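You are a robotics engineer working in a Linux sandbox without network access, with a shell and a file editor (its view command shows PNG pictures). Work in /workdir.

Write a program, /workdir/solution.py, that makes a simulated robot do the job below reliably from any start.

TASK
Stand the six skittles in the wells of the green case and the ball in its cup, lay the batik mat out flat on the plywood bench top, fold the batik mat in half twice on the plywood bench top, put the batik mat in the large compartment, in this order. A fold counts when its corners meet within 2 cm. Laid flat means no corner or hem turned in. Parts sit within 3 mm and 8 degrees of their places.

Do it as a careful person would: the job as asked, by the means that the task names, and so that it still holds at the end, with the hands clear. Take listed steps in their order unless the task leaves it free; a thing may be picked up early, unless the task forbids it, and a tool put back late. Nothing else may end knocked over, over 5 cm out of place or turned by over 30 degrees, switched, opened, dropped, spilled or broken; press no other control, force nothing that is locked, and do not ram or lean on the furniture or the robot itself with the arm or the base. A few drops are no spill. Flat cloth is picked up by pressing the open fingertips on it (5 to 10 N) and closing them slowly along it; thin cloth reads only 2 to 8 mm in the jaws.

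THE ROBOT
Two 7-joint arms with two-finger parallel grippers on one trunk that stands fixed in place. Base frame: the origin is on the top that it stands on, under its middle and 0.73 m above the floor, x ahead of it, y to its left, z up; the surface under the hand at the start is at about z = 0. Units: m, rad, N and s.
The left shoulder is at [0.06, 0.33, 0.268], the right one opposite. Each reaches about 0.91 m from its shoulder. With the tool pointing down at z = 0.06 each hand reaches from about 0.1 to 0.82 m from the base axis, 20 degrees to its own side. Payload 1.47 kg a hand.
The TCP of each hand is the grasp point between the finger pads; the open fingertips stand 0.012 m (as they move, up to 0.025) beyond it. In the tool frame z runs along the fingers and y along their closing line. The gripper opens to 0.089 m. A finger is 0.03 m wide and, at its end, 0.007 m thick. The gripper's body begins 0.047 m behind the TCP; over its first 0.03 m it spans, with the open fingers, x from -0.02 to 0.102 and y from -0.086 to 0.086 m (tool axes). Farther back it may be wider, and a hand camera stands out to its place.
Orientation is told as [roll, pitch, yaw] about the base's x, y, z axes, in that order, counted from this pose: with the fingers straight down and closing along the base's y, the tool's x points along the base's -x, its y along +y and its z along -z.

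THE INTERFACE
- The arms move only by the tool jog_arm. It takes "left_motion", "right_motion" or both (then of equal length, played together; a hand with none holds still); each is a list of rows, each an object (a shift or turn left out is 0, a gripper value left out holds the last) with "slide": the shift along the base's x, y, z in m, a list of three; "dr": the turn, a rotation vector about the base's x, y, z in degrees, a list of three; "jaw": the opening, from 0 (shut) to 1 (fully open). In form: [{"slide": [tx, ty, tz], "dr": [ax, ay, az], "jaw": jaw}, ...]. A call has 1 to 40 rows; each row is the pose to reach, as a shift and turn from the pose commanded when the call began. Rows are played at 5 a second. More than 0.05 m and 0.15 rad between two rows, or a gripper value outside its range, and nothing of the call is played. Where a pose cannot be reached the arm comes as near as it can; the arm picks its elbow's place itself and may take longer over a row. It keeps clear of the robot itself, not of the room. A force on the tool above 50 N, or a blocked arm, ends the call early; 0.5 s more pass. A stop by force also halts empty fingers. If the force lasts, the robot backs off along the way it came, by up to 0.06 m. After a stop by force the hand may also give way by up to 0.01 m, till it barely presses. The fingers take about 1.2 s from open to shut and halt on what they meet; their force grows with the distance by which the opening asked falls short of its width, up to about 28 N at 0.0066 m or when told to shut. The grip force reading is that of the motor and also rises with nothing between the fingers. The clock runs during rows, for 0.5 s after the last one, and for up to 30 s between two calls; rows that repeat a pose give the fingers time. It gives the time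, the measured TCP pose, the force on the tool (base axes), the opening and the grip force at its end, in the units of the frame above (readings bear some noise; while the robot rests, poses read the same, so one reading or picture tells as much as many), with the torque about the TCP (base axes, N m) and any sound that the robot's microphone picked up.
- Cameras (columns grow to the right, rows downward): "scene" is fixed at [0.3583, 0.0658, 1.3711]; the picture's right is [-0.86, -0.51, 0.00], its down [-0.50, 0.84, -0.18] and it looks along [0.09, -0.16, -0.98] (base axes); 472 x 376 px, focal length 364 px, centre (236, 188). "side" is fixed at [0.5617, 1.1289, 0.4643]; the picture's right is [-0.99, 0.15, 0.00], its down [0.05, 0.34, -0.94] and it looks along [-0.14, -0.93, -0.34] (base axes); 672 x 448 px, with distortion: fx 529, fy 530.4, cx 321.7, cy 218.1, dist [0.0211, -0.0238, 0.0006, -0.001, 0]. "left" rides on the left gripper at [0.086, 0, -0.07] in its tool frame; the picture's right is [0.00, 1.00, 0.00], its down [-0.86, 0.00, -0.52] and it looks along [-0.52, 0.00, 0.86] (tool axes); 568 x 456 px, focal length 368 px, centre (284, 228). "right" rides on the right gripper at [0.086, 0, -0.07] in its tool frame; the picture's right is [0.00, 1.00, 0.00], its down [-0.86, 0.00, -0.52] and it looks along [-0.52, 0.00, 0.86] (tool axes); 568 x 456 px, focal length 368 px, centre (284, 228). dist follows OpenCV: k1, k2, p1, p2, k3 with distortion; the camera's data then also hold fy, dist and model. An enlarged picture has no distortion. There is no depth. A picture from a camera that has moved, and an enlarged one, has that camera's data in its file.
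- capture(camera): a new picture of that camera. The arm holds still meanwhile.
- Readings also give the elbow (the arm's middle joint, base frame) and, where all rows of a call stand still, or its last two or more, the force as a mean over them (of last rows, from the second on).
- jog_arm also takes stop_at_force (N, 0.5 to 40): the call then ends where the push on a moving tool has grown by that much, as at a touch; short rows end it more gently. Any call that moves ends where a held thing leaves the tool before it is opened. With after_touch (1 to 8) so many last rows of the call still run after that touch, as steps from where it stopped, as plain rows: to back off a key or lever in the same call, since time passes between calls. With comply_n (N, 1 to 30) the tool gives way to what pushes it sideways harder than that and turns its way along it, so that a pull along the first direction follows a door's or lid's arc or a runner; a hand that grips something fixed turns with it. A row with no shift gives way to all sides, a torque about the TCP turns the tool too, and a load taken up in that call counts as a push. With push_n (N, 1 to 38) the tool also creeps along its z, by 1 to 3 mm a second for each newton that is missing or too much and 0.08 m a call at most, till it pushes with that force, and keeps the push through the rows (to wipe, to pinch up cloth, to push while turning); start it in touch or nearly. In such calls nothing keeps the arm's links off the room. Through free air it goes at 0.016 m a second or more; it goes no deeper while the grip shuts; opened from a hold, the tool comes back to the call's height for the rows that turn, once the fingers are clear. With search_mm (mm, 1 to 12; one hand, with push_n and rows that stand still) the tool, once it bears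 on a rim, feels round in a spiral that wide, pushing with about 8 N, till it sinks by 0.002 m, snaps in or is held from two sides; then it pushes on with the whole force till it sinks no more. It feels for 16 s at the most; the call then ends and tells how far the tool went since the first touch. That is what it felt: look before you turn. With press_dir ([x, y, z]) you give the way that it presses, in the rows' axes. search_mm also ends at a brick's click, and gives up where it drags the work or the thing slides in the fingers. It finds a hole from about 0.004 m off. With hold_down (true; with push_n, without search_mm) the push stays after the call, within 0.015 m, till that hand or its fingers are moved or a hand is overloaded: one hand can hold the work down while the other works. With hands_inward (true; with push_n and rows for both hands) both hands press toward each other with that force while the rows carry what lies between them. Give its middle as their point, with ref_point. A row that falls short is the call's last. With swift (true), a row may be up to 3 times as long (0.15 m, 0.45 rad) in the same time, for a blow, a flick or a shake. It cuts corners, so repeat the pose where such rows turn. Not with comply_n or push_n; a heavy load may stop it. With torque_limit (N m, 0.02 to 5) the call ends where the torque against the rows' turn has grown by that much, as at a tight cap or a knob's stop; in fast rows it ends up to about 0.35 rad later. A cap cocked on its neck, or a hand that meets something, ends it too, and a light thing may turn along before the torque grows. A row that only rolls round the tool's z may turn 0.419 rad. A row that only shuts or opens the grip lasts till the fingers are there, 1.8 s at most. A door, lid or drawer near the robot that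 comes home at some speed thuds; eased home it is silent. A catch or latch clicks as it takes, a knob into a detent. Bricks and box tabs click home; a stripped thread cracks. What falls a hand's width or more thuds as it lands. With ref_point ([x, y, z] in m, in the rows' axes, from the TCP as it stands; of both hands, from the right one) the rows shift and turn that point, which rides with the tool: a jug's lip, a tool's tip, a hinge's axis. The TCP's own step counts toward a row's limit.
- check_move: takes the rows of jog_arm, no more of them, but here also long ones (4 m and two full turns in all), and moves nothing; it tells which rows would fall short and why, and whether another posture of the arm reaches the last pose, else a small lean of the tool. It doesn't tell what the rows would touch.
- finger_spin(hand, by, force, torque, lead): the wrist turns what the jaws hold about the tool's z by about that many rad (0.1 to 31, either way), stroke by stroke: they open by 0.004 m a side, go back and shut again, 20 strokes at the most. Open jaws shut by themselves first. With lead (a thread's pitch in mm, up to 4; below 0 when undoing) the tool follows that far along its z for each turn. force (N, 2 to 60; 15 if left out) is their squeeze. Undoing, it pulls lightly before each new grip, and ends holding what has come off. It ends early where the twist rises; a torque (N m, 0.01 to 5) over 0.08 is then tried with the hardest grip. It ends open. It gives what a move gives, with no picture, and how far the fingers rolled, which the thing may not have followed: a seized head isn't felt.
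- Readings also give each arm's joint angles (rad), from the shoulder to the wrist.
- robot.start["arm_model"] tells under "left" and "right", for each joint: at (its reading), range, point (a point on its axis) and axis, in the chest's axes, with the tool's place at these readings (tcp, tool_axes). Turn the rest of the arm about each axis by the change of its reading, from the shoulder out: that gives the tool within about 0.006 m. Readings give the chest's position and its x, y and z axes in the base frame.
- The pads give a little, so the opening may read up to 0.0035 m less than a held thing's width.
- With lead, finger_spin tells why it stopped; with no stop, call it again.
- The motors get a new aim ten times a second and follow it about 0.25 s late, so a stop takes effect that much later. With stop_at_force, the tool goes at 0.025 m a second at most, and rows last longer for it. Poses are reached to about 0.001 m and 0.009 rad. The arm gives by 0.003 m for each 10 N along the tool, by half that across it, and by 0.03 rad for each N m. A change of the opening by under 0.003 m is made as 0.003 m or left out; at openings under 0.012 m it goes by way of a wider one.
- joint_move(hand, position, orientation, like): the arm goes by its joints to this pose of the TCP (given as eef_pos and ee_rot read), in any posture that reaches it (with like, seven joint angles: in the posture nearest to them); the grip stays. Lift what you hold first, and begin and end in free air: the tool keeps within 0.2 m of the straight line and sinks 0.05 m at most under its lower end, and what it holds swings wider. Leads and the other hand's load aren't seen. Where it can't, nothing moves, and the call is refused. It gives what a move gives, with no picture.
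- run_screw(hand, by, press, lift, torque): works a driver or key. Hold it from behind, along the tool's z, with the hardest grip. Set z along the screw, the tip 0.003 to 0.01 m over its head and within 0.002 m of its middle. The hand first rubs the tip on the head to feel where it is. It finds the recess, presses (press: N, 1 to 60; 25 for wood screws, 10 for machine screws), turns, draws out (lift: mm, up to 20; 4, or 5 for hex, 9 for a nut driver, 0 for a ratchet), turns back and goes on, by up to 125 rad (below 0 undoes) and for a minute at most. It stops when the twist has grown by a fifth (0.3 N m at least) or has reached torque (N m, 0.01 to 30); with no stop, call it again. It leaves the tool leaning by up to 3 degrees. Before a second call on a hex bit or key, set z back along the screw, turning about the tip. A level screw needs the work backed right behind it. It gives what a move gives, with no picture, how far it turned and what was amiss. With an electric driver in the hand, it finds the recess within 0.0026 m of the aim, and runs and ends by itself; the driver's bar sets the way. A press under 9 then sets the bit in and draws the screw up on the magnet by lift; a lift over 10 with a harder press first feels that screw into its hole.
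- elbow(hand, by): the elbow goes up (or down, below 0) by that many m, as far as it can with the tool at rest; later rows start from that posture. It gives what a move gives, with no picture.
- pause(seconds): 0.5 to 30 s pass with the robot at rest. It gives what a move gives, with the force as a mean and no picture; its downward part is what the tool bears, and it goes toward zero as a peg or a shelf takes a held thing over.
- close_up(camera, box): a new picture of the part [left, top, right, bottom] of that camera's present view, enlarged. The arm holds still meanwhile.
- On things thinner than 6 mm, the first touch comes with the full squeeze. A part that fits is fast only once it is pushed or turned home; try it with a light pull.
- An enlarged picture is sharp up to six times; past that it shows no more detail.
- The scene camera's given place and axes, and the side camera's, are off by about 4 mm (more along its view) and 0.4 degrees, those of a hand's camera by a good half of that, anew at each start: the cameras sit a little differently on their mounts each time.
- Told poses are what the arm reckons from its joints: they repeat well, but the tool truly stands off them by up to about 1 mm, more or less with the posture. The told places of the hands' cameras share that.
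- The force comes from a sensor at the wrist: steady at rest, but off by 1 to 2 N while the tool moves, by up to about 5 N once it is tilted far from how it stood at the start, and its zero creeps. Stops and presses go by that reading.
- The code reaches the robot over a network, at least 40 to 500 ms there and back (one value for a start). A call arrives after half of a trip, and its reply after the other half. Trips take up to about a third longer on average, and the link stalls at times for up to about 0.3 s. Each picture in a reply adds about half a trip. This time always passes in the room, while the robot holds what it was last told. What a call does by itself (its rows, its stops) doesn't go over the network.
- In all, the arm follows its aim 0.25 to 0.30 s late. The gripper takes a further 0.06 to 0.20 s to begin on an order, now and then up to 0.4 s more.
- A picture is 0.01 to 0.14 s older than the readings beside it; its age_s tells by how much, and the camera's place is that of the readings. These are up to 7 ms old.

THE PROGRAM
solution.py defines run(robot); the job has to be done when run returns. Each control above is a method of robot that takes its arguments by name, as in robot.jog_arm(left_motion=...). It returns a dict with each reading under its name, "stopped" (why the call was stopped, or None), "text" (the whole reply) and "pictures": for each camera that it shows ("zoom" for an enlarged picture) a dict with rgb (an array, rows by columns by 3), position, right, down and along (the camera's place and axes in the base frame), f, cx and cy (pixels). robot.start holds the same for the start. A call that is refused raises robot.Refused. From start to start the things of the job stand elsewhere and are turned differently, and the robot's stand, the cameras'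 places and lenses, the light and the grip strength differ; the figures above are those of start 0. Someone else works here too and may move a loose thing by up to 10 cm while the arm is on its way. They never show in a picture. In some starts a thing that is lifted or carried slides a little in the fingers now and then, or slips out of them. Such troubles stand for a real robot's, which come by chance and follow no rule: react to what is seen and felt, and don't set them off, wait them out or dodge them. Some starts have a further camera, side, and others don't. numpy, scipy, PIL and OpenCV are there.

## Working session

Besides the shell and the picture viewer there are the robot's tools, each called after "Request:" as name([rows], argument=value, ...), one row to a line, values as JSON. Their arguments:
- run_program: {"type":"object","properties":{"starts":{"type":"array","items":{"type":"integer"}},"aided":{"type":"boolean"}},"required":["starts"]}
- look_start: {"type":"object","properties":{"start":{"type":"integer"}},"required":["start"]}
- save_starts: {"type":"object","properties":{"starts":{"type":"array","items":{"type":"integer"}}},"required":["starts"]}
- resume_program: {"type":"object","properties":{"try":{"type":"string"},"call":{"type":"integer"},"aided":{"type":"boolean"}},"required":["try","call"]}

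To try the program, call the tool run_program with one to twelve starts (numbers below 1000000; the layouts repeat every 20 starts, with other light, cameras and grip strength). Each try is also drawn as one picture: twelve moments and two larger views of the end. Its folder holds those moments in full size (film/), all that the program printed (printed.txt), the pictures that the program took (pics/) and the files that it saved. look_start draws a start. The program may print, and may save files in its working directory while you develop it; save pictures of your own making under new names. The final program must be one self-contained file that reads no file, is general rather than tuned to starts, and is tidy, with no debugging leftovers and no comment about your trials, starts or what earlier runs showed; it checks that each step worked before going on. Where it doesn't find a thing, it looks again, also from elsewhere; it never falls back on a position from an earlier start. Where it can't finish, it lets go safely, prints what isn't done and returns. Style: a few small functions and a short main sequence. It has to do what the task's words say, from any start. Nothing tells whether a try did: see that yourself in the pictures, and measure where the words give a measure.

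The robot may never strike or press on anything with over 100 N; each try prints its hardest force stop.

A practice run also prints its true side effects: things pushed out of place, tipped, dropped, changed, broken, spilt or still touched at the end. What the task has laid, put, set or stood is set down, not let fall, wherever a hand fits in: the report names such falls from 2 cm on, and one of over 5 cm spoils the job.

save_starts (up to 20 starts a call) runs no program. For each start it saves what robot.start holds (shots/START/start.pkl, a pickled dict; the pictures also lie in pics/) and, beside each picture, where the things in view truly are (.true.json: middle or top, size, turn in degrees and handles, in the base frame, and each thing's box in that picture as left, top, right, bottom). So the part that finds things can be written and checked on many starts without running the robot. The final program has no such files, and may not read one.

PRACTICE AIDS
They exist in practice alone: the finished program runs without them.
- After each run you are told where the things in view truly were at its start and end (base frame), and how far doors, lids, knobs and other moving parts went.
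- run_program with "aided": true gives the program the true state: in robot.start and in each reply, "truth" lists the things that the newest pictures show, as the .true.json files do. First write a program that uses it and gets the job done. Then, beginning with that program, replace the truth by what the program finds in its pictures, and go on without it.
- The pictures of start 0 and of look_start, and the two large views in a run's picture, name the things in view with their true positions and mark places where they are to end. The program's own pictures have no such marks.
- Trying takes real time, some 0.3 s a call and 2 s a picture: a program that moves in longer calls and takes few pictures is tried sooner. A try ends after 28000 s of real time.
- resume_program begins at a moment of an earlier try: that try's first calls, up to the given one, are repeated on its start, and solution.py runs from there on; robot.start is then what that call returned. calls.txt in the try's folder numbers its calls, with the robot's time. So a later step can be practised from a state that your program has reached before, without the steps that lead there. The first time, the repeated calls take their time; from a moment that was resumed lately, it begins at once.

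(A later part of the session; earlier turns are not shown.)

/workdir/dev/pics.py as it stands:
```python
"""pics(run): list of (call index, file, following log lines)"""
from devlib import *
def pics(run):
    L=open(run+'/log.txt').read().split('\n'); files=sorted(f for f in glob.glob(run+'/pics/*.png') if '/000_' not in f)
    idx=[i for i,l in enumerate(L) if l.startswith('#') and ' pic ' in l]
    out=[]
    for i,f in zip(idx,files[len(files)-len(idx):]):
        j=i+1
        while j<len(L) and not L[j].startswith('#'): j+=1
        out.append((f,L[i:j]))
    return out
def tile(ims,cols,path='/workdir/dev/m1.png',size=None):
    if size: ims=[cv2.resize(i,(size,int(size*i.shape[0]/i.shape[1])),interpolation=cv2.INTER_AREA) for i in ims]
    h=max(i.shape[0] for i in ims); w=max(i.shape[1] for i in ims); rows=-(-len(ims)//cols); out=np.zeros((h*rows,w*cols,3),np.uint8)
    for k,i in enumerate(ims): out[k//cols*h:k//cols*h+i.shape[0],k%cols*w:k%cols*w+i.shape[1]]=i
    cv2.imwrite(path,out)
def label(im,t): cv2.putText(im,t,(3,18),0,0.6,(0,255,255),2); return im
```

Request:
run_program(starts=[20,21,22,23,24,25,26,27,28,29,30,31], aided=true)

```text
start 20: the program ran to its end; ended at 948 s after 538 calls; force stops 0; side effects: none; picture: runs/027_start20/film.png
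truly, at the start (base frame, m): green game case middle [0.752, 0.179, 0.012], turned 23.0 degrees; red ball middle [0.829, 0.266, 0.02], turned 23.0 degrees; wooden skittle middle [0.667, 0.149, 0.041], turned 23.0 degrees; wooden skittle middle [0.727, 0.18, 0.041], turned 23.0 degrees; wooden skittle middle [0.792, 0.201, 0.041], turned 23.0 degrees; wooden skittle middle [0.636, 0.234, 0.041], turned 23.0 degrees; wooden skittle middle [0.701, 0.255, 0.041], turned 23.0 degrees; wooden skittle middle [0.762, 0.286, 0.041], turned 23.0 degrees; batik mat middle [0.32, 0.183, 0.023], its own corners [[0.356, 0.086, 0.001], [0.202, 0.17, 0.005], [0.237, 0.152, 0.013], [0.426, 0.185, 0.001]], 24% lying open; plywood bench top top [0.546, -0.058, 0.0], turned -180.0 degrees; large compartment top [0.733, 0.224, 0.004], turned 23.0 degrees
truly, at the end (base frame, m): green game case middle [0.752, 0.179, 0.012], turned 23.0 degrees; red ball middle [0.896, 0.112, 0.024], turned 78.0 degrees; wooden skittle middle [0.702, 0.026, 0.041], turned 23.0 degrees; wooden skittle middle [0.718, 0.078, 0.041], turned 23.0 degrees; wooden skittle middle [0.782, 0.104, 0.041], turned 23.0 degrees; wooden skittle middle [0.846, 0.133, 0.041], turned 24.0 degrees; wooden skittle middle [0.832, 0.081, 0.041], turned 23.0 degrees; wooden skittle middle [0.766, 0.053, 0.041], turned 23.0 degrees; batik mat middle [0.443, -0.047, 0.001], its own corners [[0.387, -0.291, 0.001], [0.24, 0.085, 0.003], [0.501, 0.196, 0.001], [0.656, -0.178, 0.001]], 99% lying open; plywood bench top top [0.546, -0.058, 0.0], turned -180.0 degrees; large compartment top [0.733, 0.224, 0.004], turned 23.0 degrees
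the left arm can't follow its path kit S! T:a move ended early (stopped in row 32 (l S! T:the mat slipped out of the fingers S! S! S! S F!25 T:a move ended early (it fell short) S! S t=946.9

start 21: the program ran to its end; ended at 759 s after 417 calls; force stops 0; side effects: none; picture: runs/027_start21/film.png
truly, at the start (base frame, m): green game case middle [0.67, 0.118, 0.012], turned -121.0 degrees; red ball middle [0.659, 0.002, 0.02], turned -121.0 degrees; wooden skittle middle [0.721, 0.193, 0.041], turned -121.0 degrees; wooden skittle middle [0.69, 0.132, 0.041], turned -121.0 degrees; wooden skittle middle [0.651, 0.076, 0.041], turned -121.0 degrees; wooden skittle middle [0.795, 0.142, 0.041], turned -121.0 degrees; wooden skittle middle [0.756, 0.086, 0.041], turned -121.0 degrees; wooden skittle middle [0.725, 0.025, 0.041], turned -121.0 degrees; batik mat middle [0.402, 0.193, 0.02], its own corners [[0.424, 0.097, 0.001], [0.299, 0.166, 0.007], [0.273, 0.288, 0.001], [0.489, 0.212, 0.003]], 28% lying open; plywood bench top top [0.546, -0.058, 0.0], turned -180.0 degrees; large compartment top [0.712, 0.093, 0.004], turned -121.0 degrees
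truly, at the end (base frame, m): green game case middle [0.67, 0.118, 0.012], turned -121.0 degrees; red ball middle [0.514, 0.087, 0.024], turned 72.0 degrees; wooden skittle middle [0.618, 0.27, 0.041], turned -120.0 degrees; wooden skittle middle [0.637, 0.219, 0.041], turned -122.0 degrees; wooden skittle middle [0.602, 0.159, 0.041], turned -121.0 degrees; wooden skittle middle [0.565, 0.099, 0.041], turned -121.0 degrees; wooden skittle middle [0.548, 0.15, 0.041], turned -121.0 degrees; wooden skittle middle [0.583, 0.211, 0.041], turned -121.0 degrees; batik mat middle [0.732, 0.143, 0.02], its own corners [[0.819, 0.127, 0.01], [0.817, 0.16, 0.018], [0.718, 0.208, 0.005], [0.793, 0.231, 0.001]], 28% lying open; plywood bench top top [0.546, -0.058, 0.0], turned -180.0 degrees; large compartment top [0.712, 0.093, 0.004], turned -121.0 degrees
Trouble('the mat is not to be seen')

start 22: the program ran to its end; ended at 632 s after 327 calls; force stops 0; side effects: none; picture: runs/027_start22/film.png
truly, at the start (base frame, m): green game case middle [0.739, 0.164, 0.012], turned 15.0 degrees; red ball middle [0.828, 0.239, 0.02], turned 15.0 degrees; wooden skittle middle [0.651, 0.146, 0.041], turned 15.0 degrees; wooden skittle middle [0.715, 0.168, 0.041], turned 15.0 degrees; wooden skittle middle [0.782, 0.181, 0.041], turned 15.0 degrees; wooden skittle middle [0.633, 0.235, 0.041], turned 15.0 degrees; wooden skittle middle [0.7, 0.247, 0.041], turned 15.0 degrees; wooden skittle middle [0.764, 0.269, 0.041], turned 15.0 degrees; batik mat middle [0.324, 0.147, 0.021], its own corners [[0.401, 0.094, 0.001], [0.233, 0.108, 0.004], [0.307, 0.098, 0.045], [0.437, 0.228, 0.001]], 24% lying open; plywood bench top top [0.546, -0.058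, 0.0], turned -180.0 degrees; large compartment top [0.727, 0.211, 0.004], turned 15.0 degrees
truly, at the end (base frame, m): green game case middle [0.739, 0.164, 0.012], turned 15.0 degrees; red ball middle [0.872, 0.077, 0.024], turned 97.0 degrees; wooden skittle middle [0.669, 0.021, 0.041], turned 14.0 degrees; wooden skittle middle [0.692, 0.07, 0.041], turned 15.0 degrees; wooden skittle middle [0.759, 0.088, 0.041], turned 15.0 degrees; wooden skittle middle [0.827, 0.105, 0.041], turned 14.0 degrees; wooden skittle middle [0.804, 0.056, 0.041], turned 14.0 degrees; wooden skittle middle [0.736, 0.038, 0.041], turned 15.0 degrees; batik mat middle [0.73, 0.216, 0.011], its own corners [[0.842, 0.199, 0.005], [0.822, 0.17, 0.02], [0.839, 0.176, 0.013], [0.844, 0.172, 0.005]], 25% lying open; plywood bench top top [0.546, -0.058, 0.0], turned -180.0 degrees; large compartment top [0.727, 0.211, 0.004], turned 15.0 degrees
the left arm can't follow its path kit S! S F15 G25 P38 t=631.7

start 23: the program ran to its end; ended at 964 s after 458 calls; force stops 0; side effects: none; picture: runs/027_start23/film.png
truly, at the start (base frame, m): green game case middle [0.736, 0.163, 0.012], turned 97.0 degrees; red ball middle [0.673, 0.261, 0.02], turned 97.0 degrees; wooden skittle middle [0.743, 0.073, 0.041], turned 97.0 degrees; wooden skittle middle [0.729, 0.14, 0.041], turned 97.0 degrees; wooden skittle middle [0.725, 0.208, 0.041], turned 97.0 degrees; wooden skittle middle [0.653, 0.066, 0.041], turned 97.0 degrees; wooden skittle middle [0.649, 0.134, 0.041], turned 97.0 degrees; wooden skittle middle [0.635, 0.201, 0.041], turned 97.0 degrees; batik mat middle [0.325, 0.119, 0.024], its own corners [[0.391, 0.056, 0.001], [0.235, 0.086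, 0.001], [0.296, 0.063, 0.032], [0.433, 0.177, 0.001]], 22% lying open; plywood bench top top [0.546, -0.058, 0.0], turned -180.0 degrees; large compartment top [0.688, 0.157, 0.004], turned 97.0 degrees
truly, at the end (base frame, m): green game case middle [0.736, 0.163, 0.012], turned 97.0 degrees; red ball middle [0.839, 0.284, 0.024], turned 77.0 degrees; wooden skittle middle [0.871, 0.075, 0.041], turned 97.0 degrees; wooden skittle middle [0.824, 0.105, 0.041], turned 97.0 degrees; wooden skittle middle [0.815, 0.174, 0.041], turned 97.0 degrees; wooden skittle middle [0.807, 0.244, 0.041], turned 98.0 degrees; wooden skittle middle [0.852, 0.214, 0.041], turned 97.0 degrees; wooden skittle middle [0.863, 0.144, 0.041], turned 97.0 degrees; batik mat middle [0.419, -0.077, 0.002], its own corners [[0.375, -0.327, 0.005], [0.233, 0.035, 0.02], [0.459, 0.171, 0.001], [0.629, -0.194, 0.017]], 98% lying open; plywood bench top top [0.546, -0.058, 0.0], turned -180.0 degrees; large compartment top [0.688, 0.157, 0.004], turned 97.0 degrees
kit S! S! S! S! S! S! S! S! S! S! t=960.8

start 24: the program ran to its end; ended at 514 s after 303 calls; force stops 0; side effects: none; picture: runs/027_start24/film.png
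truly, at the start (base frame, m): green game case middle [0.697, 0.163, 0.012], turned 106.0 degrees; red ball middle [0.62, 0.25, 0.02], turned 106.0 degrees; wooden skittle middle [0.717, 0.075, 0.041], turned 106.0 degrees; wooden skittle middle [0.694, 0.139, 0.041], turned 106.0 degrees; wooden skittle middle [0.679, 0.206, 0.041], turned 106.0 degrees; wooden skittle middle [0.63, 0.055, 0.041], turned 106.0 degrees; wooden skittle middle [0.615, 0.121, 0.041], turned 106.0 degrees; wooden skittle middle [0.592, 0.185, 0.041], turned 106.0 degrees; batik mat middle [0.346, 0.2, 0.026], its own corners [[0.374, 0.107, 0.001], [0.243, 0.173, 0.016], [0.29, 0.169, 0.051], [0.44, 0.221, 0.001]], 21% lying open; plywood bench top top [0.546, -0.058, 0.0], turned -180.0 degrees; large compartment top [0.65, 0.149, 0.004], turned 106.0 degrees
truly, at the end (base frame, m): green game case middle [0.697, 0.163, 0.012], turned 106.0 degrees; red ball middle [0.78, 0.299, 0.024], turned 97.0 degrees; wooden skittle middle [0.844, 0.096, 0.041], turned 106.0 degrees; wooden skittle middle [0.793, 0.119, 0.041], turned 107.0 degrees; wooden skittle middle [0.773, 0.185, 0.041], turned 106.0 degrees; wooden skittle middle [0.754, 0.253, 0.041], turned 106.0 degrees; wooden skittle middle [0.805, 0.23, 0.041], turned 106.0 degrees; wooden skittle middle [0.824, 0.164, 0.041], turned 106.0 degrees; batik mat middle [0.65, 0.099, 0.025], its own corners [[0.71, -0.021, 0.001], [0.67, 0.088, 0.018], [0.723, 0.075, 0.006], [0.721, 0.024, 0.026]], 26% lying open; plywood bench top top [0.546, -0.058, 0.0], turned -180.0 degrees; large compartment top [0.65, 0.149, 0.004], turned 106.0 degrees
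kit S! S F11 G20 P!117 t=513.8

start 25: the program ran to its end; ended at 571 s after 322 calls; force stops 0; side effects: none; picture: runs/027_start25/film.png
truly, at the start (base frame, m): green game case middle [0.713, 0.185, 0.012], turned -62.0 degrees; red ball middle [0.806, 0.115, 0.02], turned -62.0 degrees; wooden skittle middle [0.675, 0.267, 0.041], turned -62.0 degrees; wooden skittle middle [0.712, 0.209, 0.041], turned -62.0 degrees; wooden skittle middle [0.739, 0.147, 0.041], turned -62.0 degrees; wooden skittle middle [0.757, 0.304, 0.041], turned -62.0 degrees; wooden skittle middle [0.785, 0.242, 0.041], turned -62.0 degrees; wooden skittle middle [0.821, 0.184, 0.041], turned -62.0 degrees; batik mat middle [0.378, 0.125, 0.019], its own corners [[0.401, 0.021, 0.001], [0.266, 0.122, 0.002], [0.347, 0.109, 0.033], [0.472, 0.089, 0.001]], 27% lying open; plywood bench top top [0.546, -0.058, 0.0], turned -180.0 degrees; large compartment top [0.756, 0.208, 0.004], turned -62.0 degrees
truly, at the end (base frame, m): green game case middle [0.713, 0.185, 0.012], turned -62.0 degrees; red ball middle [0.659, 0.035, 0.024], turned -81.0 degrees; wooden skittle middle [0.555, 0.221, 0.041], turned -63.0 degrees; wooden skittle middle [0.608, 0.209, 0.041], turned -62.0 degrees; wooden skittle middle [0.642, 0.147, 0.041], turned -62.0 degrees; wooden skittle middle [0.675, 0.086, 0.041], turned -62.0 degrees; wooden skittle middle [0.621, 0.097, 0.041], turned -63.0 degrees; wooden skittle middle [0.589, 0.16, 0.041], turned -62.0 degrees; batik mat middle [0.779, 0.156, 0.022], its own corners [[0.861, 0.168, 0.007], [0.838, 0.083, 0.016], [0.862, 0.016, 0.001], [0.841, 0.134, 0.011]], 27% lying open; plywood bench top top [0.546, -0.058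, 0.0], turned -180.0 degrees; large compartment top [0.756, 0.208, 0.004], turned -62.0 degrees
kit S! S F9 G25 P!152 t=571.1

start 26: the program ran to its end; ended at 853 s after 499 calls; force stops 0; side effects: none; picture: runs/027_start26/film.png
truly, at the start (base frame, m): green game case middle [0.662, 0.142, 0.012], turned 123.0 degrees; red ball middle [0.563, 0.203, 0.02], turned 123.0 degrees; wooden skittle middle [0.707, 0.064, 0.041], turned 123.0 degrees; wooden skittle middle [0.666, 0.118, 0.041], turned 123.0 degrees; wooden skittle middle [0.633, 0.178, 0.041], turned 123.0 degrees; wooden skittle middle [0.628, 0.019, 0.041], turned 123.0 degrees; wooden skittle middle [0.596, 0.079, 0.041], turned 123.0 degrees; wooden skittle middle [0.555, 0.134, 0.041], turned 123.0 degrees; batik mat middle [0.382, 0.223, 0.024], its own corners [[0.395, 0.164, 0.001], [0.288, 0.248, 0.009], [0.334, 0.202, 0.045], [0.497, 0.197, 0.003]], 24% lying open; plywood bench top top [0.546, -0.058, 0.0], turned -180.0 degrees; large compartment top [0.621, 0.116, 0.004], turned 123.0 degrees
truly, at the end (base frame, m): green game case middle [0.662, 0.142, 0.012], turned 123.0 degrees; red ball middle [0.703, 0.296, 0.024], turned 110.0 degrees; wooden skittle middle [0.821, 0.121, 0.041], turned 122.0 degrees; wooden skittle middle [0.766, 0.127, 0.041], turned 123.0 degrees; wooden skittle middle [0.729, 0.187, 0.041], turned 123.0 degrees; wooden skittle middle [0.692, 0.245, 0.041], turned 122.0 degrees; wooden skittle middle [0.746, 0.238, 0.041], turned 123.0 degrees; wooden skittle middle [0.784, 0.179, 0.041], turned 123.0 degrees; batik mat middle [0.621, 0.12, 0.011], its own corners [[0.719, 0.107, 0.005], [0.733, 0.052, 0.012],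 [0.748, 0.1, 0.007], [0.724, 0.064, 0.005]], 27% lying open; plywood bench top top [0.546, -0.058, 0.0], turned -180.0 degrees; large compartment top [0.621, 0.116, 0.004], turned 123.0 degrees
kit S F12 G!71 S F14 T:the mat could not be pinched G!405 G52 P!57 t=853.4

start 27: the program ran to its end; ended at 706 s after 334 calls; force stops 0; side effects: none; picture: runs/027_start27/film.png
truly, at the start (base frame, m): green game case middle [0.729, 0.181, 0.012], turned 165.0 degrees; red ball middle [0.615, 0.159, 0.02], turned 165.0 degrees; wooden skittle middle [0.815, 0.154, 0.041], turned 165.0 degrees; wooden skittle middle [0.748, 0.166, 0.041], turned 165.0 degrees; wooden skittle middle [0.683, 0.188, 0.041], turned 165.0 degrees; wooden skittle middle [0.788, 0.068, 0.041], turned 165.0 degrees; wooden skittle middle [0.723, 0.09, 0.041], turned 165.0 degrees; wooden skittle middle [0.656, 0.102, 0.041], turned 165.0 degrees; batik mat middle [0.335, 0.125, 0.023], its own corners [[0.357, 0.07, 0.001], [0.234, 0.123, 0.002], [0.301, 0.097, 0.042], [0.459, 0.107, 0.003]], 22% lying open; plywood bench top top [0.546, -0.058, 0.0], turned -180.0 degrees; large compartment top [0.717, 0.134, 0.004], turned 165.0 degrees; teal t-shirt middle [0.895, -0.201, 0.032], its own corners (two of the hem, then the upper outer ends) [[0.891, -0.122, 0.001], [0.899, -0.194, 0.001], [0.797, -0.25, 0.001], [0.972, -0.146, 0.001]], the middle of its top edge [0.873, -0.285, 0.005], 20% lying open
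truly, at the end (base frame, m): green game case middle [0.729, 0.181, 0.012], turned 165.0 degrees; red ball middle [0.655, 0.322, 0.024], turned 167.0 degrees; wooden skittle middle [0.862, 0.273, 0.041], turned 165.0 degrees; wooden skittle middle [0.817, 0.242, 0.041], turned 165.0 degrees; wooden skittle middle [0.75, 0.259, 0.041], turned 164.0 degrees; wooden skittle middle [0.682, 0.275, 0.041], turned 166.0 degrees; wooden skittle middle [0.727, 0.308, 0.041], turned 166.0 degrees; wooden skittle middle [0.793, 0.291, 0.041], turned 164.0 degrees; batik mat middle [0.763, 0.129, 0.022], its own corners [[0.84, 0.059, 0.027], [0.81, 0.078, 0.026], [0.894, 0.109, 0.001], [0.852, 0.13, 0.008]], 23% lying open; plywood bench top top [0.546, -0.058, 0.0], turned -180.0 degrees; large compartment top [0.717, 0.134, 0.004], turned 165.0 degrees
kit S! S F20 G22 P!93 t=705.7

start 28: the program ran to its end; ended at 664 s after 372 calls; force stops 0; side effects: none; picture: runs/027_start28/film.png
truly, at the start (base frame, m): green game case middle [0.733, 0.167, 0.012], turned 45.0 degrees; red ball middle [0.772, 0.277, 0.02], turned 45.0 degrees; wooden skittle middle [0.665, 0.108, 0.041], turned 45.0 degrees; wooden skittle middle [0.71, 0.159, 0.041], turned 45.0 degrees; wooden skittle middle [0.762, 0.203, 0.041], turned 45.0 degrees; wooden skittle middle [0.606, 0.175, 0.041], turned 45.0 degrees; wooden skittle middle [0.658, 0.219, 0.041], turned 45.0 degrees; wooden skittle middle [0.702, 0.271, 0.041], turned 45.0 degrees; batik mat middle [0.406, 0.116, 0.022], its own corners [[0.473, 0.056, 0.001], [0.313, 0.05, 0.022], [0.36, 0.042, 0.047], [0.457, 0.191, 0.001]], 21% lying open; plywood bench top top [0.546, -0.058, 0.0], turned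 -180.0 degrees; large compartment top [0.699, 0.202, 0.004], turned 45.0 degrees
truly, at the end (base frame, m): green game case middle [0.733, 0.167, 0.012], turned 45.0 degrees; red ball middle [0.892, 0.159, 0.024], turned 31.0 degrees; wooden skittle middle [0.744, 0.007, 0.041], turned 45.0 degrees; wooden skittle middle [0.739, 0.06, 0.041], turned 45.0 degrees; wooden skittle middle [0.79, 0.111, 0.041], turned 45.0 degrees; wooden skittle middle [0.839, 0.159, 0.041], turned 45.0 degrees; wooden skittle middle [0.844, 0.105, 0.041], turned 44.0 degrees; wooden skittle middle [0.794, 0.057, 0.041], turned 45.0 degrees; batik mat middle [0.724, 0.243, 0.023], its own corners [[0.814, 0.332, 0.001], [0.715, 0.315, 0.005], [0.8, 0.289, 0.025], [0.794, 0.25, 0.022]], 22% lying open; plywood bench top top [0.546, -0.058, 0.0], turned -180.0 degrees; large compartment top [0.699, 0.202, 0.004], turned 45.0 degrees
kit S! S! S! S F6 G16 P!104 t=664.2

start 29: the program ran to its end; ended at 523 s after 283 calls; force stops 0; side effects: none; picture: runs/027_start29/film.png
truly, at the start (base frame, m): green game case middle [0.706, 0.209, 0.012], turned -177.0 degrees; red ball middle [0.605, 0.153, 0.02], turned -177.0 degrees; wooden skittle middle [0.797, 0.209, 0.041], turned -177.0 degrees; wooden skittle middle [0.729, 0.2, 0.041], turned -177.0 degrees; wooden skittle middle [0.661, 0.201, 0.041], turned -177.0 degrees; wooden skittle middle [0.797, 0.119, 0.041], turned -177.0 degrees; wooden skittle middle [0.729, 0.12, 0.041], turned -177.0 degrees; wooden skittle middle [0.661, 0.111, 0.041], turned -177.0 degrees; batik mat middle [0.361, 0.127, 0.021], its own corners [[0.419, 0.076, 0.002], [0.281, 0.091, 0.003], [0.323, 0.128, 0.052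], [0.474, 0.17, 0.001]], 22% lying open; plywood bench top top [0.546, -0.058, 0.0], turned -180.0 degrees; large compartment top [0.709, 0.161, 0.004], turned -177.0 degrees
truly, at the end (base frame, m): green game case middle [0.707, 0.209, 0.012], turned -177.0 degrees; red ball middle [0.593, 0.321, 0.024], turned -162.0 degrees; wooden skittle middle [0.803, 0.338, 0.041], turned -176.0 degrees; wooden skittle middle [0.772, 0.294, 0.041], turned -170.0 degrees; wooden skittle middle [0.703, 0.289, 0.041], turned -177.0 degrees; wooden skittle middle [0.633, 0.285, 0.041], turned -177.0 degrees; wooden skittle middle [0.665, 0.329, 0.041], turned -179.0 degrees; wooden skittle middle [0.735, 0.333, 0.041], turned -176.0 degrees; batik mat middle [0.699, 0.159, 0.012], its own corners [[0.793, 0.09, 0.005], [0.802, 0.096, 0.014], [0.785, 0.086, 0.017], [0.802, 0.13, 0.012]], 25% lying open; plywood bench top top [0.546, -0.058, 0.0], turned -180.0 degrees; large compartment top [0.709, 0.161, 0.004], turned -177.0 degrees
kit S F13 G21 P47 t=522.7

start 30: the program ran to its end; ended at 488 s after 273 calls; force stops 0; side effects: none; picture: runs/027_start30/film.png
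truly, at the start (base frame, m): green game case middle [0.667, 0.127, 0.012], turned 172.0 degrees; red ball middle [0.556, 0.092, 0.02], turned 172.0 degrees; wooden skittle middle [0.755, 0.11, 0.041], turned 172.0 degrees; wooden skittle middle [0.687, 0.114, 0.041], turned 172.0 degrees; wooden skittle middle [0.621, 0.128, 0.041], turned 172.0 degrees; wooden skittle middle [0.738, 0.021, 0.041], turned 172.0 degrees; wooden skittle middle [0.672, 0.036, 0.041], turned 172.0 degrees; wooden skittle middle [0.604, 0.04, 0.041], turned 172.0 degrees; batik mat middle [0.438, 0.165, 0.021], its own corners [[0.494, 0.091, 0.001], [0.332, 0.145, 0.001], [0.384, 0.111, 0.019], [0.538, 0.197, 0.001]], 22% lying open; plywood bench top top [0.546, -0.058, 0.0], turned -180.0 degrees; large compartment top [0.66, 0.079, 0.004], turned 172.0 degrees
truly, at the end (base frame, m): green game case middle [0.667, 0.127, 0.012], turned 172.0 degrees; red ball middle [0.577, 0.258, 0.024], turned -177.0 degrees; wooden skittle middle [0.787, 0.234, 0.041], turned 172.0 degrees; wooden skittle middle [0.748, 0.197, 0.041], turned 172.0 degrees; wooden skittle middle [0.678, 0.206, 0.041], turned 172.0 degrees; wooden skittle middle [0.609, 0.216, 0.041], turned 172.0 degrees; wooden skittle middle [0.649, 0.253, 0.041], turned 172.0 degrees; wooden skittle middle [0.718, 0.243, 0.041], turned 172.0 degrees; batik mat middle [0.676, 0.074, 0.008], its own corners [[0.74, -0.023, 0.013], [0.769, -0.002, 0.005], [0.767, -0.007, 0.005], [0.766, -0.001, 0.014]], 27% lying open; plywood bench top top [0.546, -0.058, 0.0], turned -180.0 degrees; large compartment top [0.66, 0.079, 0.004], turned 172.0 degrees
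kit S F9 G22 P37 t=488.1

start 31: the program ran to its end; ended at 842 s after 450 calls; force stops 0; side effects: none; picture: runs/027_start31/film.png
truly, at the start (base frame, m): green game case middle [0.716, 0.14, 0.012], turned 112.0 degrees; red ball middle [0.63, 0.219, 0.02], turned 112.0 degrees; wooden skittle middle [0.745, 0.055, 0.041], turned 112.0 degrees; wooden skittle middle [0.715, 0.116, 0.041], turned 112.0 degrees; wooden skittle middle [0.694, 0.181, 0.041], turned 112.0 degrees; wooden skittle middle [0.659, 0.026, 0.041], turned 112.0 degrees; wooden skittle middle [0.639, 0.091, 0.041], turned 112.0 degrees; wooden skittle middle [0.609, 0.152, 0.041], turned 112.0 degrees; batik mat middle [0.421, 0.144, 0.022], its own corners [[0.475, 0.079, 0.001], [0.336, 0.08, 0.002], [0.38, 0.086, 0.047], [0.533, 0.174, 0.022]], 20% lying open; plywood bench top top [0.546, -0.058, 0.0], turned -180.0 degrees; large compartment top [0.671, 0.122, 0.004], turned 112.0 degrees
truly, at the end (base frame, m): green game case middle [0.716, 0.14, 0.012], turned 112.0 degrees; red ball middle [0.786, 0.283, 0.024], turned 100.0 degrees; wooden skittle middle [0.868, 0.089, 0.041], turned 112.0 degrees; wooden skittle middle [0.816, 0.106, 0.041], turned 112.0 degrees; wooden skittle middle [0.79, 0.17, 0.041], turned 112.0 degrees; wooden skittle middle [0.764, 0.236, 0.041], turned 112.0 degrees; wooden skittle middle [0.816, 0.218, 0.041], turned 111.0 degrees; wooden skittle middle [0.842, 0.153, 0.041], turned 112.0 degrees; batik mat middle [0.679, 0.072, 0.021], its own corners [[0.763, 0.065, 0.006], [0.775, 0.014, 0.025], [0.722, -0.059, 0.006], [0.69, 0.038, 0.019]], 29% lying open; plywood bench top top [0.546, -0.058, 0.0],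 turned -180.0 degrees; large compartment top [0.671, 0.122, 0.004], turned 112.0 degrees
kit S! S! S! S! S F10 G29 P!131 t=841.8
```

```bash
cd /workdir; ls runs | tail -13; for s in 20 21 22 23 24 25 26 27 28 29 30 31; do echo == $s; grep -E "^   (spread|step[0-9]) |Trouble" runs/027_start$s/log.txt | sed -e 's/, /,/g' | cut -c1-230; done
```

```text
026_start11
027_start20
027_start21
027_start22
027_start23
027_start24
027_start25
027_start26
027_start27
027_start28
027_start29
027_start30
027_start31
== 20
   Trouble the left arm can't follow its path
   spread sides [228 408] area 0.760 flaws [ 5  4  3 18] 20 bare 369 true [[-109,207,1],[-106,-207,1],[74,-212,1],[98,199,1]] gaps [181 207 411 414 455 457]
   step0 sides [228 408] area 0.760 flaws [ 5  4  2 17] 19 bare 370 true [[-109,207,1],[-106,-207,1],[75,-212,1],[98,199,1]] gaps [181 207 411 414 455 457]
   Trouble a move ended early (stopped in row 32 (left hand): the held thing left the tool; the commanded pose is now the measured one)
   step0 sides [132 379] area 0.389 flaws [26 54 27 25] 50 bare 405 true [[17,220,7],[72,-147,16],[76,-156,1],[21,62,1]] gaps [ 18 159 215 224 371 381]
   Trouble the mat slipped out of the fingers
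   step0 sides [ 77 425] area 0.308 flaws [22  1 26 23] 53 bare 387 true [[87,-37,12],[-37,211,2],[-7,161,1],[-27,-198,2]] gaps [ 59 197 219 277 359 409]
   spread sides [280 384] area 0.787 flaws [ 2 74 12  1] 65 bare 171 true [[-144,-190,1],[-57,190,2],[137,197,14],[143,-177,1]] gaps [194 288 375 390 418 479]
   step0 sides [282 384] area 0.787 flaws [ 2 75 12  1] 65 bare 171 true [[-143,-191,1],[-56,190,2],[138,197,14],[144,-177,1]] gaps [194 288 375 390 418 479]
   spread sides [273 405] area 0.822 flaws [ 7 24  6 36] 55 bare 183 true [[160,-189,9],[83,187,1],[-107,205,9],[-128,-193,14]] gaps [191 288 384 398 435 476]
   step0 sides [274 403] area 0.822 flaws [ 7 24  7 35] 55 bare 243 true [[160,-188,9],[82,187,1],[-108,205,9],[-128,-192,14]] gaps [191 288 384 398 435 476]
   spread sides [291 406] area 0.998 flaws [ 4  6  6 15] 12 bare 45 true [[146,-200,13],[136,196,9],[-144,194,10],[-142,-195,13]] gaps [281 288 389 396 480 490]
   step0 sides [291 409] area 1.006 flaws [ 5  2  4 11] 8 bare 0 true [[148,-203,12],[137,198,10],[-145,201,7],[-140,-197,12]] gaps [282 287 398 401 482 499]
   step1 sides [145 412] area 0.506 flaws [ 1  3  8 15] 11 bare 365 true [[71,-204,17],[59,197,16],[60,208,1],[55,-192,1]] gaps [ 18  25 389 399 401 412]
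   spread sides [290 408] area 0.995 flaws [ 8 15  9 10] 11 bare 16 true [[-136,-202,1],[-132,192,1],[149,193,1],[144,-202,1]] gaps [280 281 395 395 481 488]
   Trouble a move ended early (it fell short)
   step0 sides [290 407] area 0.997 flaws [ 7 15  4 10] 11 bare 10 true [[-137,-202,1],[-132,193,1],[150,193,1],[148,-205,1]] gaps [282 285 395 398 487 488]
   spread sides [292 410] area 1.008 flaws [ 6 17  3  6] 12 bare 11 true [[-140,-204,1],[-130,195,1],[149,199,1],[150,-201,1]] gaps [279 290 399 400 485 496]
   step0 sides [292 411] area 1.013 flaws [ 5 11  2  4] 8 bare 0 true [[-140,-205,1],[-134,198,3],[149,202,1],[151,-203,1]] gaps [284 292 404 405 492 500]
== 21
   spread sides [288 405] area 0.987 flaws [ 1  4 11  2] 8 bare 15 true [[141,208,1],[139,-196,1],[-148,-207,1],[-146,201,1]] gaps [286 286 404 408 488 505]
   step0 sides [288 404] area 0.989 flaws [0 4 8 1] 7 bare 6 true [[143,207,1],[143,-198,1],[-147,-210,1],[-145,202,1]] gaps [289 291 405 412 493 508]
   step1 sides [141 413] area 0.492 flaws [ 1  3 11  8] 8 bare 364 true [[62,211,2],[63,-202,1],[55,-212,6],[59,204,1]] gaps [  7  14 406 412 416 423]
   step2 sides [155 230] area 0.278 flaws [26  1 12 16] 23 bare 311 true [[61,115,2],[40,109,16],[36,-62,13],[58,108,1]] gaps [  7  24  26 171 172 179]
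   spread sides [288 407] area 0.987 flaws [ 8 11  4  9] 8 bare 8 true [[-142,-200,4],[-141,195,1],[144,196,1],[141,-205,1]] gaps [283 284 395 401 488 489]
   step0 sides [288 408] area 0.990 flaws [9 4 1 8] 7 bare 10 true [[-141,-202,3],[-145,203,1],[146,197,1],[145,-207,1]] gaps [286 291 404 405 491 502]
   step1 sides [141 411] area 0.492 flaws [2 1 7 7] 6 bare 359 true [[58,-206,2],[59,204,13],[69,201,9],[65,-207,1]] gaps [  7  11 407 407 410 411]
   step2 sides [143 204] area 0.248 flaws [2 0 0 5] 4 bare 303 true [[61,97,15],[65,92,4],[72,84,3],[64,101,15]] gaps [ 5 10 13 14 21 22]
    raise Trouble("the mat is not to be seen")
<run_path>.Trouble: the mat is not to be seen
== 22
   Trouble the left arm can't follow its path
   spread sides [268 351] area 0.695 flaws [ 8 69  3  2] 56 bare 193 true [[-65,9,3],[-134,-166,9],[137,-168,1],[130,187,1]] gaps [188 265 268 271 355 442]
   step0 sides [268 351] area 0.695 flaws [ 8 69  2  2] 56 bare 192 true [[-65,9,3],[-134,-166,9],[137,-168,1],[130,187,1]] gaps [188 265 268 271 355 442]
   spread sides [285 408] area 0.984 flaws [10  5 10  6] 9 bare 17 true [[-144,202,4],[-137,-196,9],[142,-193,3],[137,202,1]] gaps [279 282 396 398 484 488]
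   step0 sides [286 408] area 0.987 flaws [10  5 10  1] 8 bare 4 true [[-144,202,4],[-136,-196,10],[144,-194,1],[146,206,1]] gaps [280 289 398 399 489 490]
   step1 sides [143 410] area 0.498 flaws [ 0  2  9 10] 12 bare 371 true [[62,209,1],[57,-202,1],[68,-196,9],[62,208,3]] gaps [  2  15 404 405 410 411]
   step2 sides [147 202] area 0.253 flaws [5 2 4 6] 4 bare 357 true [[71,99,1],[57,92,21],[69,97,13],[69,101,2]] gaps [ 2 11 12 16 24 25]
   step3 sides [146 200] area 0.250 flaws [6 7 1 3] 11 bare 323 true [[-42,-100,5],[-66,-74,20],[-64,-92,13],[-69,-96,5]] gaps [10 19 25 27 27 38]
== 23
   spread sides [281 409] area 0.954 flaws [ 3 26  9  4] 35 bare 71 true [[-146,-202,5],[-118,171,20],[142,201,1],[138,-196,1]] gaps [263 284 374 397 449 495]
   step0 sides [280 409] area 0.954 flaws [ 3 25  9  4] 33 bare 72 true [[-146,-202,5],[-118,171,20],[142,201,1],[138,-197,1]] gaps [263 284 374 397 449 495]
   spread sides [290 409] area 0.999 flaws [ 1 25  9  0] 18 bare 23 true [[-141,-206,4],[-117,180,20],[147,207,1],[143,-196,9]] gaps [265 285 387 403 457 504]
   step0 sides [290 409] area 0.999 flaws [ 2 25  8  1] 18 bare 24 true [[-141,-206,4],[-117,180,20],[147,207,1],[144,-196,9]] gaps [265 285 387 403 457 504]
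   spread sides [290 410] area 0.998 flaws [ 2 25 11  1] 18 bare 23 true [[-140,-207,4],[-117,180,20],[144,208,1],[144,-193,13]] gaps [264 284 388 401 455 503]
   step0 sides [290 410] area 0.998 flaws [ 2 25 11  2] 18 bare 23 true [[-140,-207,4],[-117,180,20],[144,207,1],[143,-193,13]] gaps [264 284 388 401 455 503]
   spread sides [289 410] area 0.996 flaws [ 2 25  8  1] 18 bare 22 true [[-140,-207,4],[-114,181,20],[145,206,1],[144,-195,12]] gaps [261 285 389 401 457 502]
   step0 sides [289 410] area 0.996 flaws [ 2 25  8  1] 18 bare 23 true [[-140,-207,4],[-114,181,20],[145,206,1],[144,-195,12]] gaps [261 285 389 401 457 502]
   spread sides [289 411] area 0.999 flaws [ 1 25  6  1] 19 bare 22 true [[-142,-206,5],[-114,182,20],[146,208,1],[146,-196,16]] gaps [262 288 390 404 459 504]
   step0 sides [289 411] area 0.999 flaws [ 2 26  7  1] 18 bare 24 true [[-142,-206,5],[-114,182,20],[146,208,1],[146,-196,16]] gaps [262 288 390 404 459 504]
   spread sides [289 410] area 0.997 flaws [ 2 25  9  1] 18 bare 23 true [[-140,-206,5],[-116,180,20],[145,210,1],[145,-193,17]] gaps [263 286 388 403 455 504]
   step0 sides [289 411] area 0.997 flaws [ 2 25  9  2] 18 bare 24 true [[-140,-206,5],[-116,180,20],[145,210,1],[145,-193,17]] gaps [263 286 388 403 455 504]
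   spread sides [288 411] area 0.996 flaws [ 1 25  8  2] 18 bare 23 true [[-140,-208,5],[-115,181,20],[143,210,1],[146,-193,17]] gaps [260 286 390 403 456 504]
   step0 sides [288 411] area 0.996 flaws [ 1 25  7  2] 18 bare 24 true [[-140,-207,5],[-115,181,20],[143,210,1],[146,-193,17]] gaps [260 286 390 403 456 504]
   spread sides [289 411] area 0.998 flaws [ 1 25  7  1] 18 bare 23 true [[-140,-207,5],[-115,181,20],[147,209,1],[147,-194,17]] gaps [264 287 390 404 458 506]
   step0 sides [289 411] area 0.998 flaws [ 1 25  7  1] 18 bare 22 true [[-140,-207,5],[-115,181,20],[147,209,1],[147,-194,17]] gaps [264 287 390 404 458 506]
   spread sides [289 411] area 0.998 flaws [ 2 25  8  1] 18 bare 22 true [[-140,-207,5],[-116,180,20],[145,209,1],[147,-192,17]] gaps [263 287 388 402 456 504]
   step0 sides [289 411] area 0.998 flaws [ 2 25  8  1] 18 bare 22 true [[-140,-207,5],[-116,180,20],[145,209,1],[147,-192,17]] gaps [263 287 388 402 456 504]
   spread sides [288 411] area 0.998 flaws [ 2 25  7  0] 18 bare 24 true [[-139,-207,5],[-116,181,20],[146,209,1],[147,-193,17]] gaps [264 287 389 403 457 505]
   step0 sides [288 411] area 0.998 flaws [ 2 25  7  1] 18 bare 23 true [[-139,-207,5],[-116,181,20],[146,209,1],[147,-193,17]] gaps [264 287 389 403 457 505]
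== 24
   spread sides [234 403] area 0.840 flaws [ 5  7  3 11] 53 bare 55 true [[171,171,1],[76,-208,7],[-116,-208,1],[-113,203,12]] gaps [192 286 391 411 452 475]
   step0 sides [246 403] area 0.840 flaws [ 5  7 10 13] 41 bare 53 true [[165,171,1],[70,-208,7],[-122,-207,1],[-119,203,12]] gaps [192 286 391 411 452 475]
   spread sides [288 407] area 0.989 flaws [1 1 9 8] 7 bare 27 true [[142,196,1],[138,-202,8],[-148,-210,1],[-150,203,1]] gaps [286 292 398 412 496 499]
   step0 sides [289 408] area 0.993 flaws [ 1  1 10  8] 8 bare 29 true [[145,196,1],[138,-202,7],[-147,-211,1],[-149,204,1]] gaps [285 293 398 415 497 500]
   step1 sides [141 410] area 0.489 flaws [0 1 7 6] 7 bare 366 true [[67,200,1],[58,-204,9],[64,-212,4],[63,206,1]] gaps [  7  11 403 410 412 418]
   step2 sides [143 202] area 0.245 flaws [1 1 1 5] 4 bare 317 true [[69,85,1],[60,98,10],[65,98,15],[67,92,1]] gaps [ 7  7 13 16 18 20]
   step3 sides [116 248] area 0.242 flaws [ 2 30  1  0] 23 bare 228 true [[31,-137,1],[9,-23,18],[59,-44,6],[49,-94,26]] gaps [ 53  55  56  82  97 117]
== 25
   spread sides [255 410] area 0.914 flaws [ 7  4 13  2] 40 bare 220 true [[-119,-204,10],[-124,208,1],[104,215,4],[163,-177,1]] gaps [228 283 397 413 475 480]
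   step0 sides [255 410] area 0.914 flaws [ 7  4 13  1] 39 bare 220 true [[-119,-204,10],[-124,208,1],[104,215,4],[162,-177,1]] gaps [228 283 397 413 475 480]
   spread sides [290 411] area 1.005 flaws [0 2 8 1] 6 bare 53 true [[-149,-203,6],[-148,204,1],[146,206,1],[142,-199,1]] gaps [290 294 406 408 496 505]
   step0 sides [291 411] area 1.011 flaws [1 3 6 1] 4 bare 0 true [[-146,-207,6],[-146,204,1],[146,208,1],[144,-203,1]] gaps [290 292 410 411 500 507]
   step1 sides [143 415] area 0.502 flaws [1 2 8 6] 6 bare 368 true [[63,-210,1],[68,206,1],[68,208,3],[67,-202,3]] gaps [  3   9 408 411 416 418]
   step2 sides [147 204] area 0.256 flaws [5 2 2 3] 3 bare 456 true [[67,87,23],[74,97,1],[74,101,3],[66,94,12]] gaps [ 4 13 13 13 25 25]
   step3 sides [117 282] area 0.254 flaws [35 27 33  1] 29 bare 297 true [[69,-12,7],[13,-80,16],[7,-151,1],[37,-35,11]] gaps [ 40  51  73  89 120 152]
== 26
   spread sides [287 405] area 0.983 flaws [5 1 3 8] 7 bare 0 true [[144,194,1],[148,-210,12],[-142,-209,1],[-147,202,1]] gaps [290 292 404 411 494 506]
   step0 sides [287 405] area 0.982 flaws [6 1 2 8] 7 bare 0 true [[145,193,1],[149,-209,11],[-140,-210,1],[-147,202,1]] gaps [289 293 402 412 494 506]
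   step1 sides [141 407] area 0.488 flaws [2 1 6 6] 6 bare 353 true [[67,197,2],[66,-210,13],[63,-212,2],[63,206,2]] gaps [ 10  12 407 409 416 419]
   step2 sides [141 194] area 0.234 flaws [3 1 0 6] 9 bare 322 true [[69,87,2],[51,71,46],[42,54,54],[66,96,2]] gaps [ 9 21 50 53 67 71]
   spread sides [286 406] area 0.984 flaws [6 9 4 4] 7 bare 0 true [[-142,-208,1],[-143,191,17],[144,198,1],[141,-205,1]] gaps [283 288 399 403 488 496]
   step0 sides [286 407] area 0.985 flaws [5 3 4 4] 6 bare 0 true [[-142,-209,1],[-146,198,12],[146,198,1],[143,-204,1]] gaps [284 292 402 407 495 499]
   step1 sides [141 409] area 0.490 flaws [1 0 8 5] 6 bare 357 true [[63,-210,5],[64,202,1],[69,199,14],[65,-205,5]] gaps [  5  14 405 408 410 413]
   Trouble the mat could not be pinched
   step2 sides [141 402] area 0.470 flaws [ 8  0 14  5] 15 bare 351 true [[46,-207,1],[65,198,1],[71,194,13],[45,-205,5]] gaps [  5  14 399 401 403 405]
   step2 sides [141 203] area 0.242 flaws [6 1 3 5] 10 bare 309 true [[34,65,26],[65,99,1],[71,94,11],[40,94,21]] gaps [13 31 32 32 50 52]
   step3 sides [144 220] area 0.261 flaws [14  6 21  7] 18 bare 319 true [[57,-65,5],[32,-116,12],[75,-89,7],[33,-101,5]] gaps [17 30 43 43 51 57]
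== 27
   spread sides [290 406] area 0.984 flaws [ 2 14 10  2] 14 bare 0 true [[-129,214,1],[-144,-201,11],[146,-188,10],[148,207,15]] gaps [277 290 395 415 488 501]
   step0 sides [289 406] area 0.986 flaws [ 2 12 10  5] 12 bare 4 true [[-132,213,1],[-145,-201,8],[147,-189,8],[151,209,10]] gaps [283 292 398 415 489 506]
   spread sides [290 409] area 1.002 flaws [3 4 5 7] 6 bare 3 true [[-141,210,1],[-144,-202,8],[147,-196,5],[146,196,21]] gaps [289 291 392 413 493 498]
   step0 sides [291 410] area 1.010 flaws [3 4 4 3] 4 bare 0 true [[-143,210,1],[-144,-202,8],[147,-198,2],[149,202,15]] gaps [291 292 400 412 499 501]
   step1 sides [143 411] area 0.500 flaws [0 1 4 8] 5 bare 373 true [[63,212,2],[64,-204,1],[67,-202,3],[68,201,18]] gaps [  4  20 404 406 415 416]
   step2 sides [147 205] area 0.256 flaws [3 1 4 8] 6 bare 308 true [[71,100,2],[64,99,23],[67,105,17],[75,92,16]] gaps [ 9 15 15 16 16 22]
   step3 sides [123 233] area 0.236 flaws [30  1  6 20] 28 bare 379 true [[-53,-83,27],[-38,-50,26],[4,-129,1],[19,-85,8]] gaps [36 47 69 74 78 93]
== 28
   spread sides [168 415] area 0.458 flaws [72 94  1  3] 72 bare 252 true [[58,-205,16],[71,192,32],[105,198,27],[-131,-110,1]] gaps [ 35 213 365 389 398 406]
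   step0 sides [168 415] area 0.457 flaws [72 93  1  3] 71 bare 259 true [[59,-205,16],[70,193,32],[104,198,27],[-131,-111,1]] gaps [ 35 213 365 389 398 406]
   spread sides [255 404] area 0.873 flaws [4 4 2 3] 6 bare 370 true [[108,-197,13],[105,208,18],[-129,207,1],[-130,-203,1]] gaps [235 238 405 410 468 474]
   step0 sides [255 404] area 0.873 flaws [4 4 2 2] 6 bare 370 true [[108,-197,13],[105,208,18],[-129,207,1],[-130,-203,1]] gaps [235 238 405 410 468 474]
   spread sides [286 407] area 0.984 flaws [6 1 6 4] 5 bare 174 true [[138,-200,1],[142,206,18],[-151,208,1],[-144,-205,1]] gaps [282 293 406 413 500 500]
   step0 sides [286 407] area 0.984 flaws [6 1 6 4] 6 bare 165 true [[138,-200,1],[142,206,18],[-151,208,1],[-144,-205,1]] gaps [282 293 406 413 500 500]
   spread sides [283 408] area 0.976 flaws [4 2 7 4] 5 bare 6 true [[135,-202,1],[146,199,1],[-146,210,1],[-144,-205,1]] gaps [279 292 401 415 497 498]
   step0 sides [285 409] area 0.986 flaws [3 3 3 1] 3 bare 0 true [[141,-203,1],[146,207,1],[-146,209,1],[-146,-205,1]] gaps [288 292 409 415 502 505]
   step1 sides [145 410] area 0.502 flaws [1 0 5 5] 6 bare 366 true [[68,-203,7],[67,208,4],[63,211,1],[63,-205,7]] gaps [  5   6 411 414 414 417]
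   step2 sides [149 202] area 0.255 flaws [6 1 3 4] 5 bare 473 true [[63,106,12],[74,100,3],[70,103,1],[61,100,12]] gaps [ 5  6 13 14 15 16]
   step3 sides [120 234] area 0.224 flaws [14  1 26 30] 24 bare 355 true [[-30,-136,1],[43,-66,5],[-42,-92,25],[-59,-57,22]] gaps [ 40  51  87  91 101 104]
== 29
   spread sides [290 408] area 0.998 flaws [3 9 0 7] 6 bare 0 true [[143,200,1],[146,-210,7],[-147,-205,1],[-140,199,2]] gaps [284 294 404 410 498 500]
   step0 sides [289 408] area 0.998 flaws [3 6 1 6] 5 bare 0 true [[145,200,1],[146,-209,7],[-146,-205,1],[-143,203,2]] gaps [288 292 408 409 499 503]
   step1 sides [146 409] area 0.505 flaws [1 1 5 8] 6 bare 364 true [[67,204,7],[68,-210,8],[66,-207,3],[55,202,11]] gaps [  6  13 409 411 411 413]
   step2 sides [143 203] area 0.247 flaws [2 0 3 5] 6 bare 351 true [[71,88,5],[70,104,11],[65,98,18],[59,86,9]] gaps [10 13 17 17 18 21]
   step3 sides [146 200] area 0.251 flaws [9 6 2 6] 11 bare 322 true [[-67,-92,5],[-62,-101,14],[-71,-83,17],[-28,-101,12]] gaps [14 15 20 34 42 47]
== 30
   spread sides [289 402] area 0.980 flaws [9 2 7 5] 9 bare 32 true [[-137,-204,9],[-146,207,1],[145,201,1],[142,-199,6]] gaps [279 290 399 411 493 497]
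   step0 sides [289 403] area 0.981 flaws [9 3 5 4] 9 bare 15 true [[-137,-205,7],[-145,207,1],[145,200,1],[139,-204,3]] gaps [276 289 404 412 493 499]
   step1 sides [142 407] area 0.489 flaws [ 1  2 10  5] 8 bare 362 true [[62,-206,1],[59,210,1],[67,205,1],[59,-207,6]] gaps [  6   9 411 412 416 417]
   step2 sides [143 203] area 0.247 flaws [1 0 1 9] 7 bare 316 true [[58,98,16],[66,94,1],[72,88,1],[62,103,11]] gaps [ 8  9 14 17 20 22]
   step3 sides [158 205] area 0.268 flaws [17 15  5  7] 14 bare 320 true [[-83,-72,13],[-58,-98,5],[-63,-97,5],[-58,-95,14]] gaps [ 5 10 11 32 34 37]
== 31
   spread sides [250 392] area 0.727 flaws [14 84  4  4] 71 bare 105 true [[-115,-180,1],[-60,150,28],[131,190,1],[115,-202,1]] gaps [197 231 336 392 394 445]
   step0 sides [250 392] area 0.727 flaws [14 84  3  4] 71 bare 103 true [[-115,-181,1],[-60,150,28],[131,190,1],[115,-202,1]] gaps [197 231 336 392 394 445]
   spread sides [236 406] area 0.507 flaws [191   3   8   1] 117 bare 230 true [[75,-203,2],[124,199,10],[-160,195,13],[79,15,10]] gaps [190 218 284 299 406 462]
   step0 sides [246 406] area 0.506 flaws [199   2   9   1] 122 bare 348 true [[79,-203,2],[130,199,10],[-154,196,13],[84,15,10]] gaps [190 218 284 299 406 462]
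   spread sides [266 405] area 0.809 flaws [ 6 15 64  7] 56 bare 170 true [[-130,-206,1],[-122,197,1],[144,186,1],[21,-158,6]] gaps [159 266 366 383 402 478]
   step0 sides [254 405] area 0.809 flaws [ 5 15 53  3] 46 bare 169 true [[-124,-205,1],[-115,197,1],[151,186,1],[27,-158,6]] gaps [159 266 366 383 402 478]
   spread sides [286 409] area 0.984 flaws [ 2 12 20  6] 14 bare 45 true [[-144,-207,1],[-139,193,2],[141,197,1],[134,-193,1]] gaps [278 281 390 400 473 495]
   step0 sides [289 411] area 0.995 flaws [ 3 12 16  4] 11 bare 13 true [[-146,-209,1],[-138,198,1],[143,202,1],[142,-193,1]] gaps [281 288 395 407 481 502]
   spread sides [286 410] area 0.986 flaws [ 2 10 12  4] 10 bare 58 true [[-144,-209,1],[-142,195,19],[140,202,1],[141,-197,1]] gaps [283 285 399 404 483 499]
   step0 sides [288 410] area 0.995 flaws [ 2 12 11  4] 10 bare 15 true [[-146,-208,1],[-138,197,2],[141,204,1],[143,-199,1]] gaps [279 290 403 406 486 503]
   step1 sides [142 412] area 0.495 flaws [2 2 9 6] 6 bare 369 true [[64,-209,6],[58,202,11],[64,204,11],[69,-201,4]] gaps [  6  10 403 404 411 413]
   step2 sides [144 202] area 0.247 flaws [ 2  1  2 10] 8 bare 319 true [[55,99,26],[66,90,1],[69,91,2],[55,96,10]] gaps [ 4 15 16 17 28 29]
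   step3 sides [136 286] area 0.274 flaws [28 43 50  1] 36 bare 227 true [[66,-31,6],[60,-83,25],[-15,-134,6],[-12,-31,19]] gaps [ 56  79  89  92 103 131]
```

```bash
cd /workdir; cat > dev/t.py <<'E'
from pics import *
ims=[]
for s in (22,24,25,27,28,29,30,31):
    P=pics(f'/workdir/runs/027_start{s}')
    L=[f for f,l in P if "'left'" in l[0]]
    # the picture after fold 2 is the third last of the left hand
    im=cv2.imread(L[-3]); ims.append(label(im,str(s)))
tile(ims,4,size=480)
E
cd dev; python3 t.py
```

```text
(no output)
```

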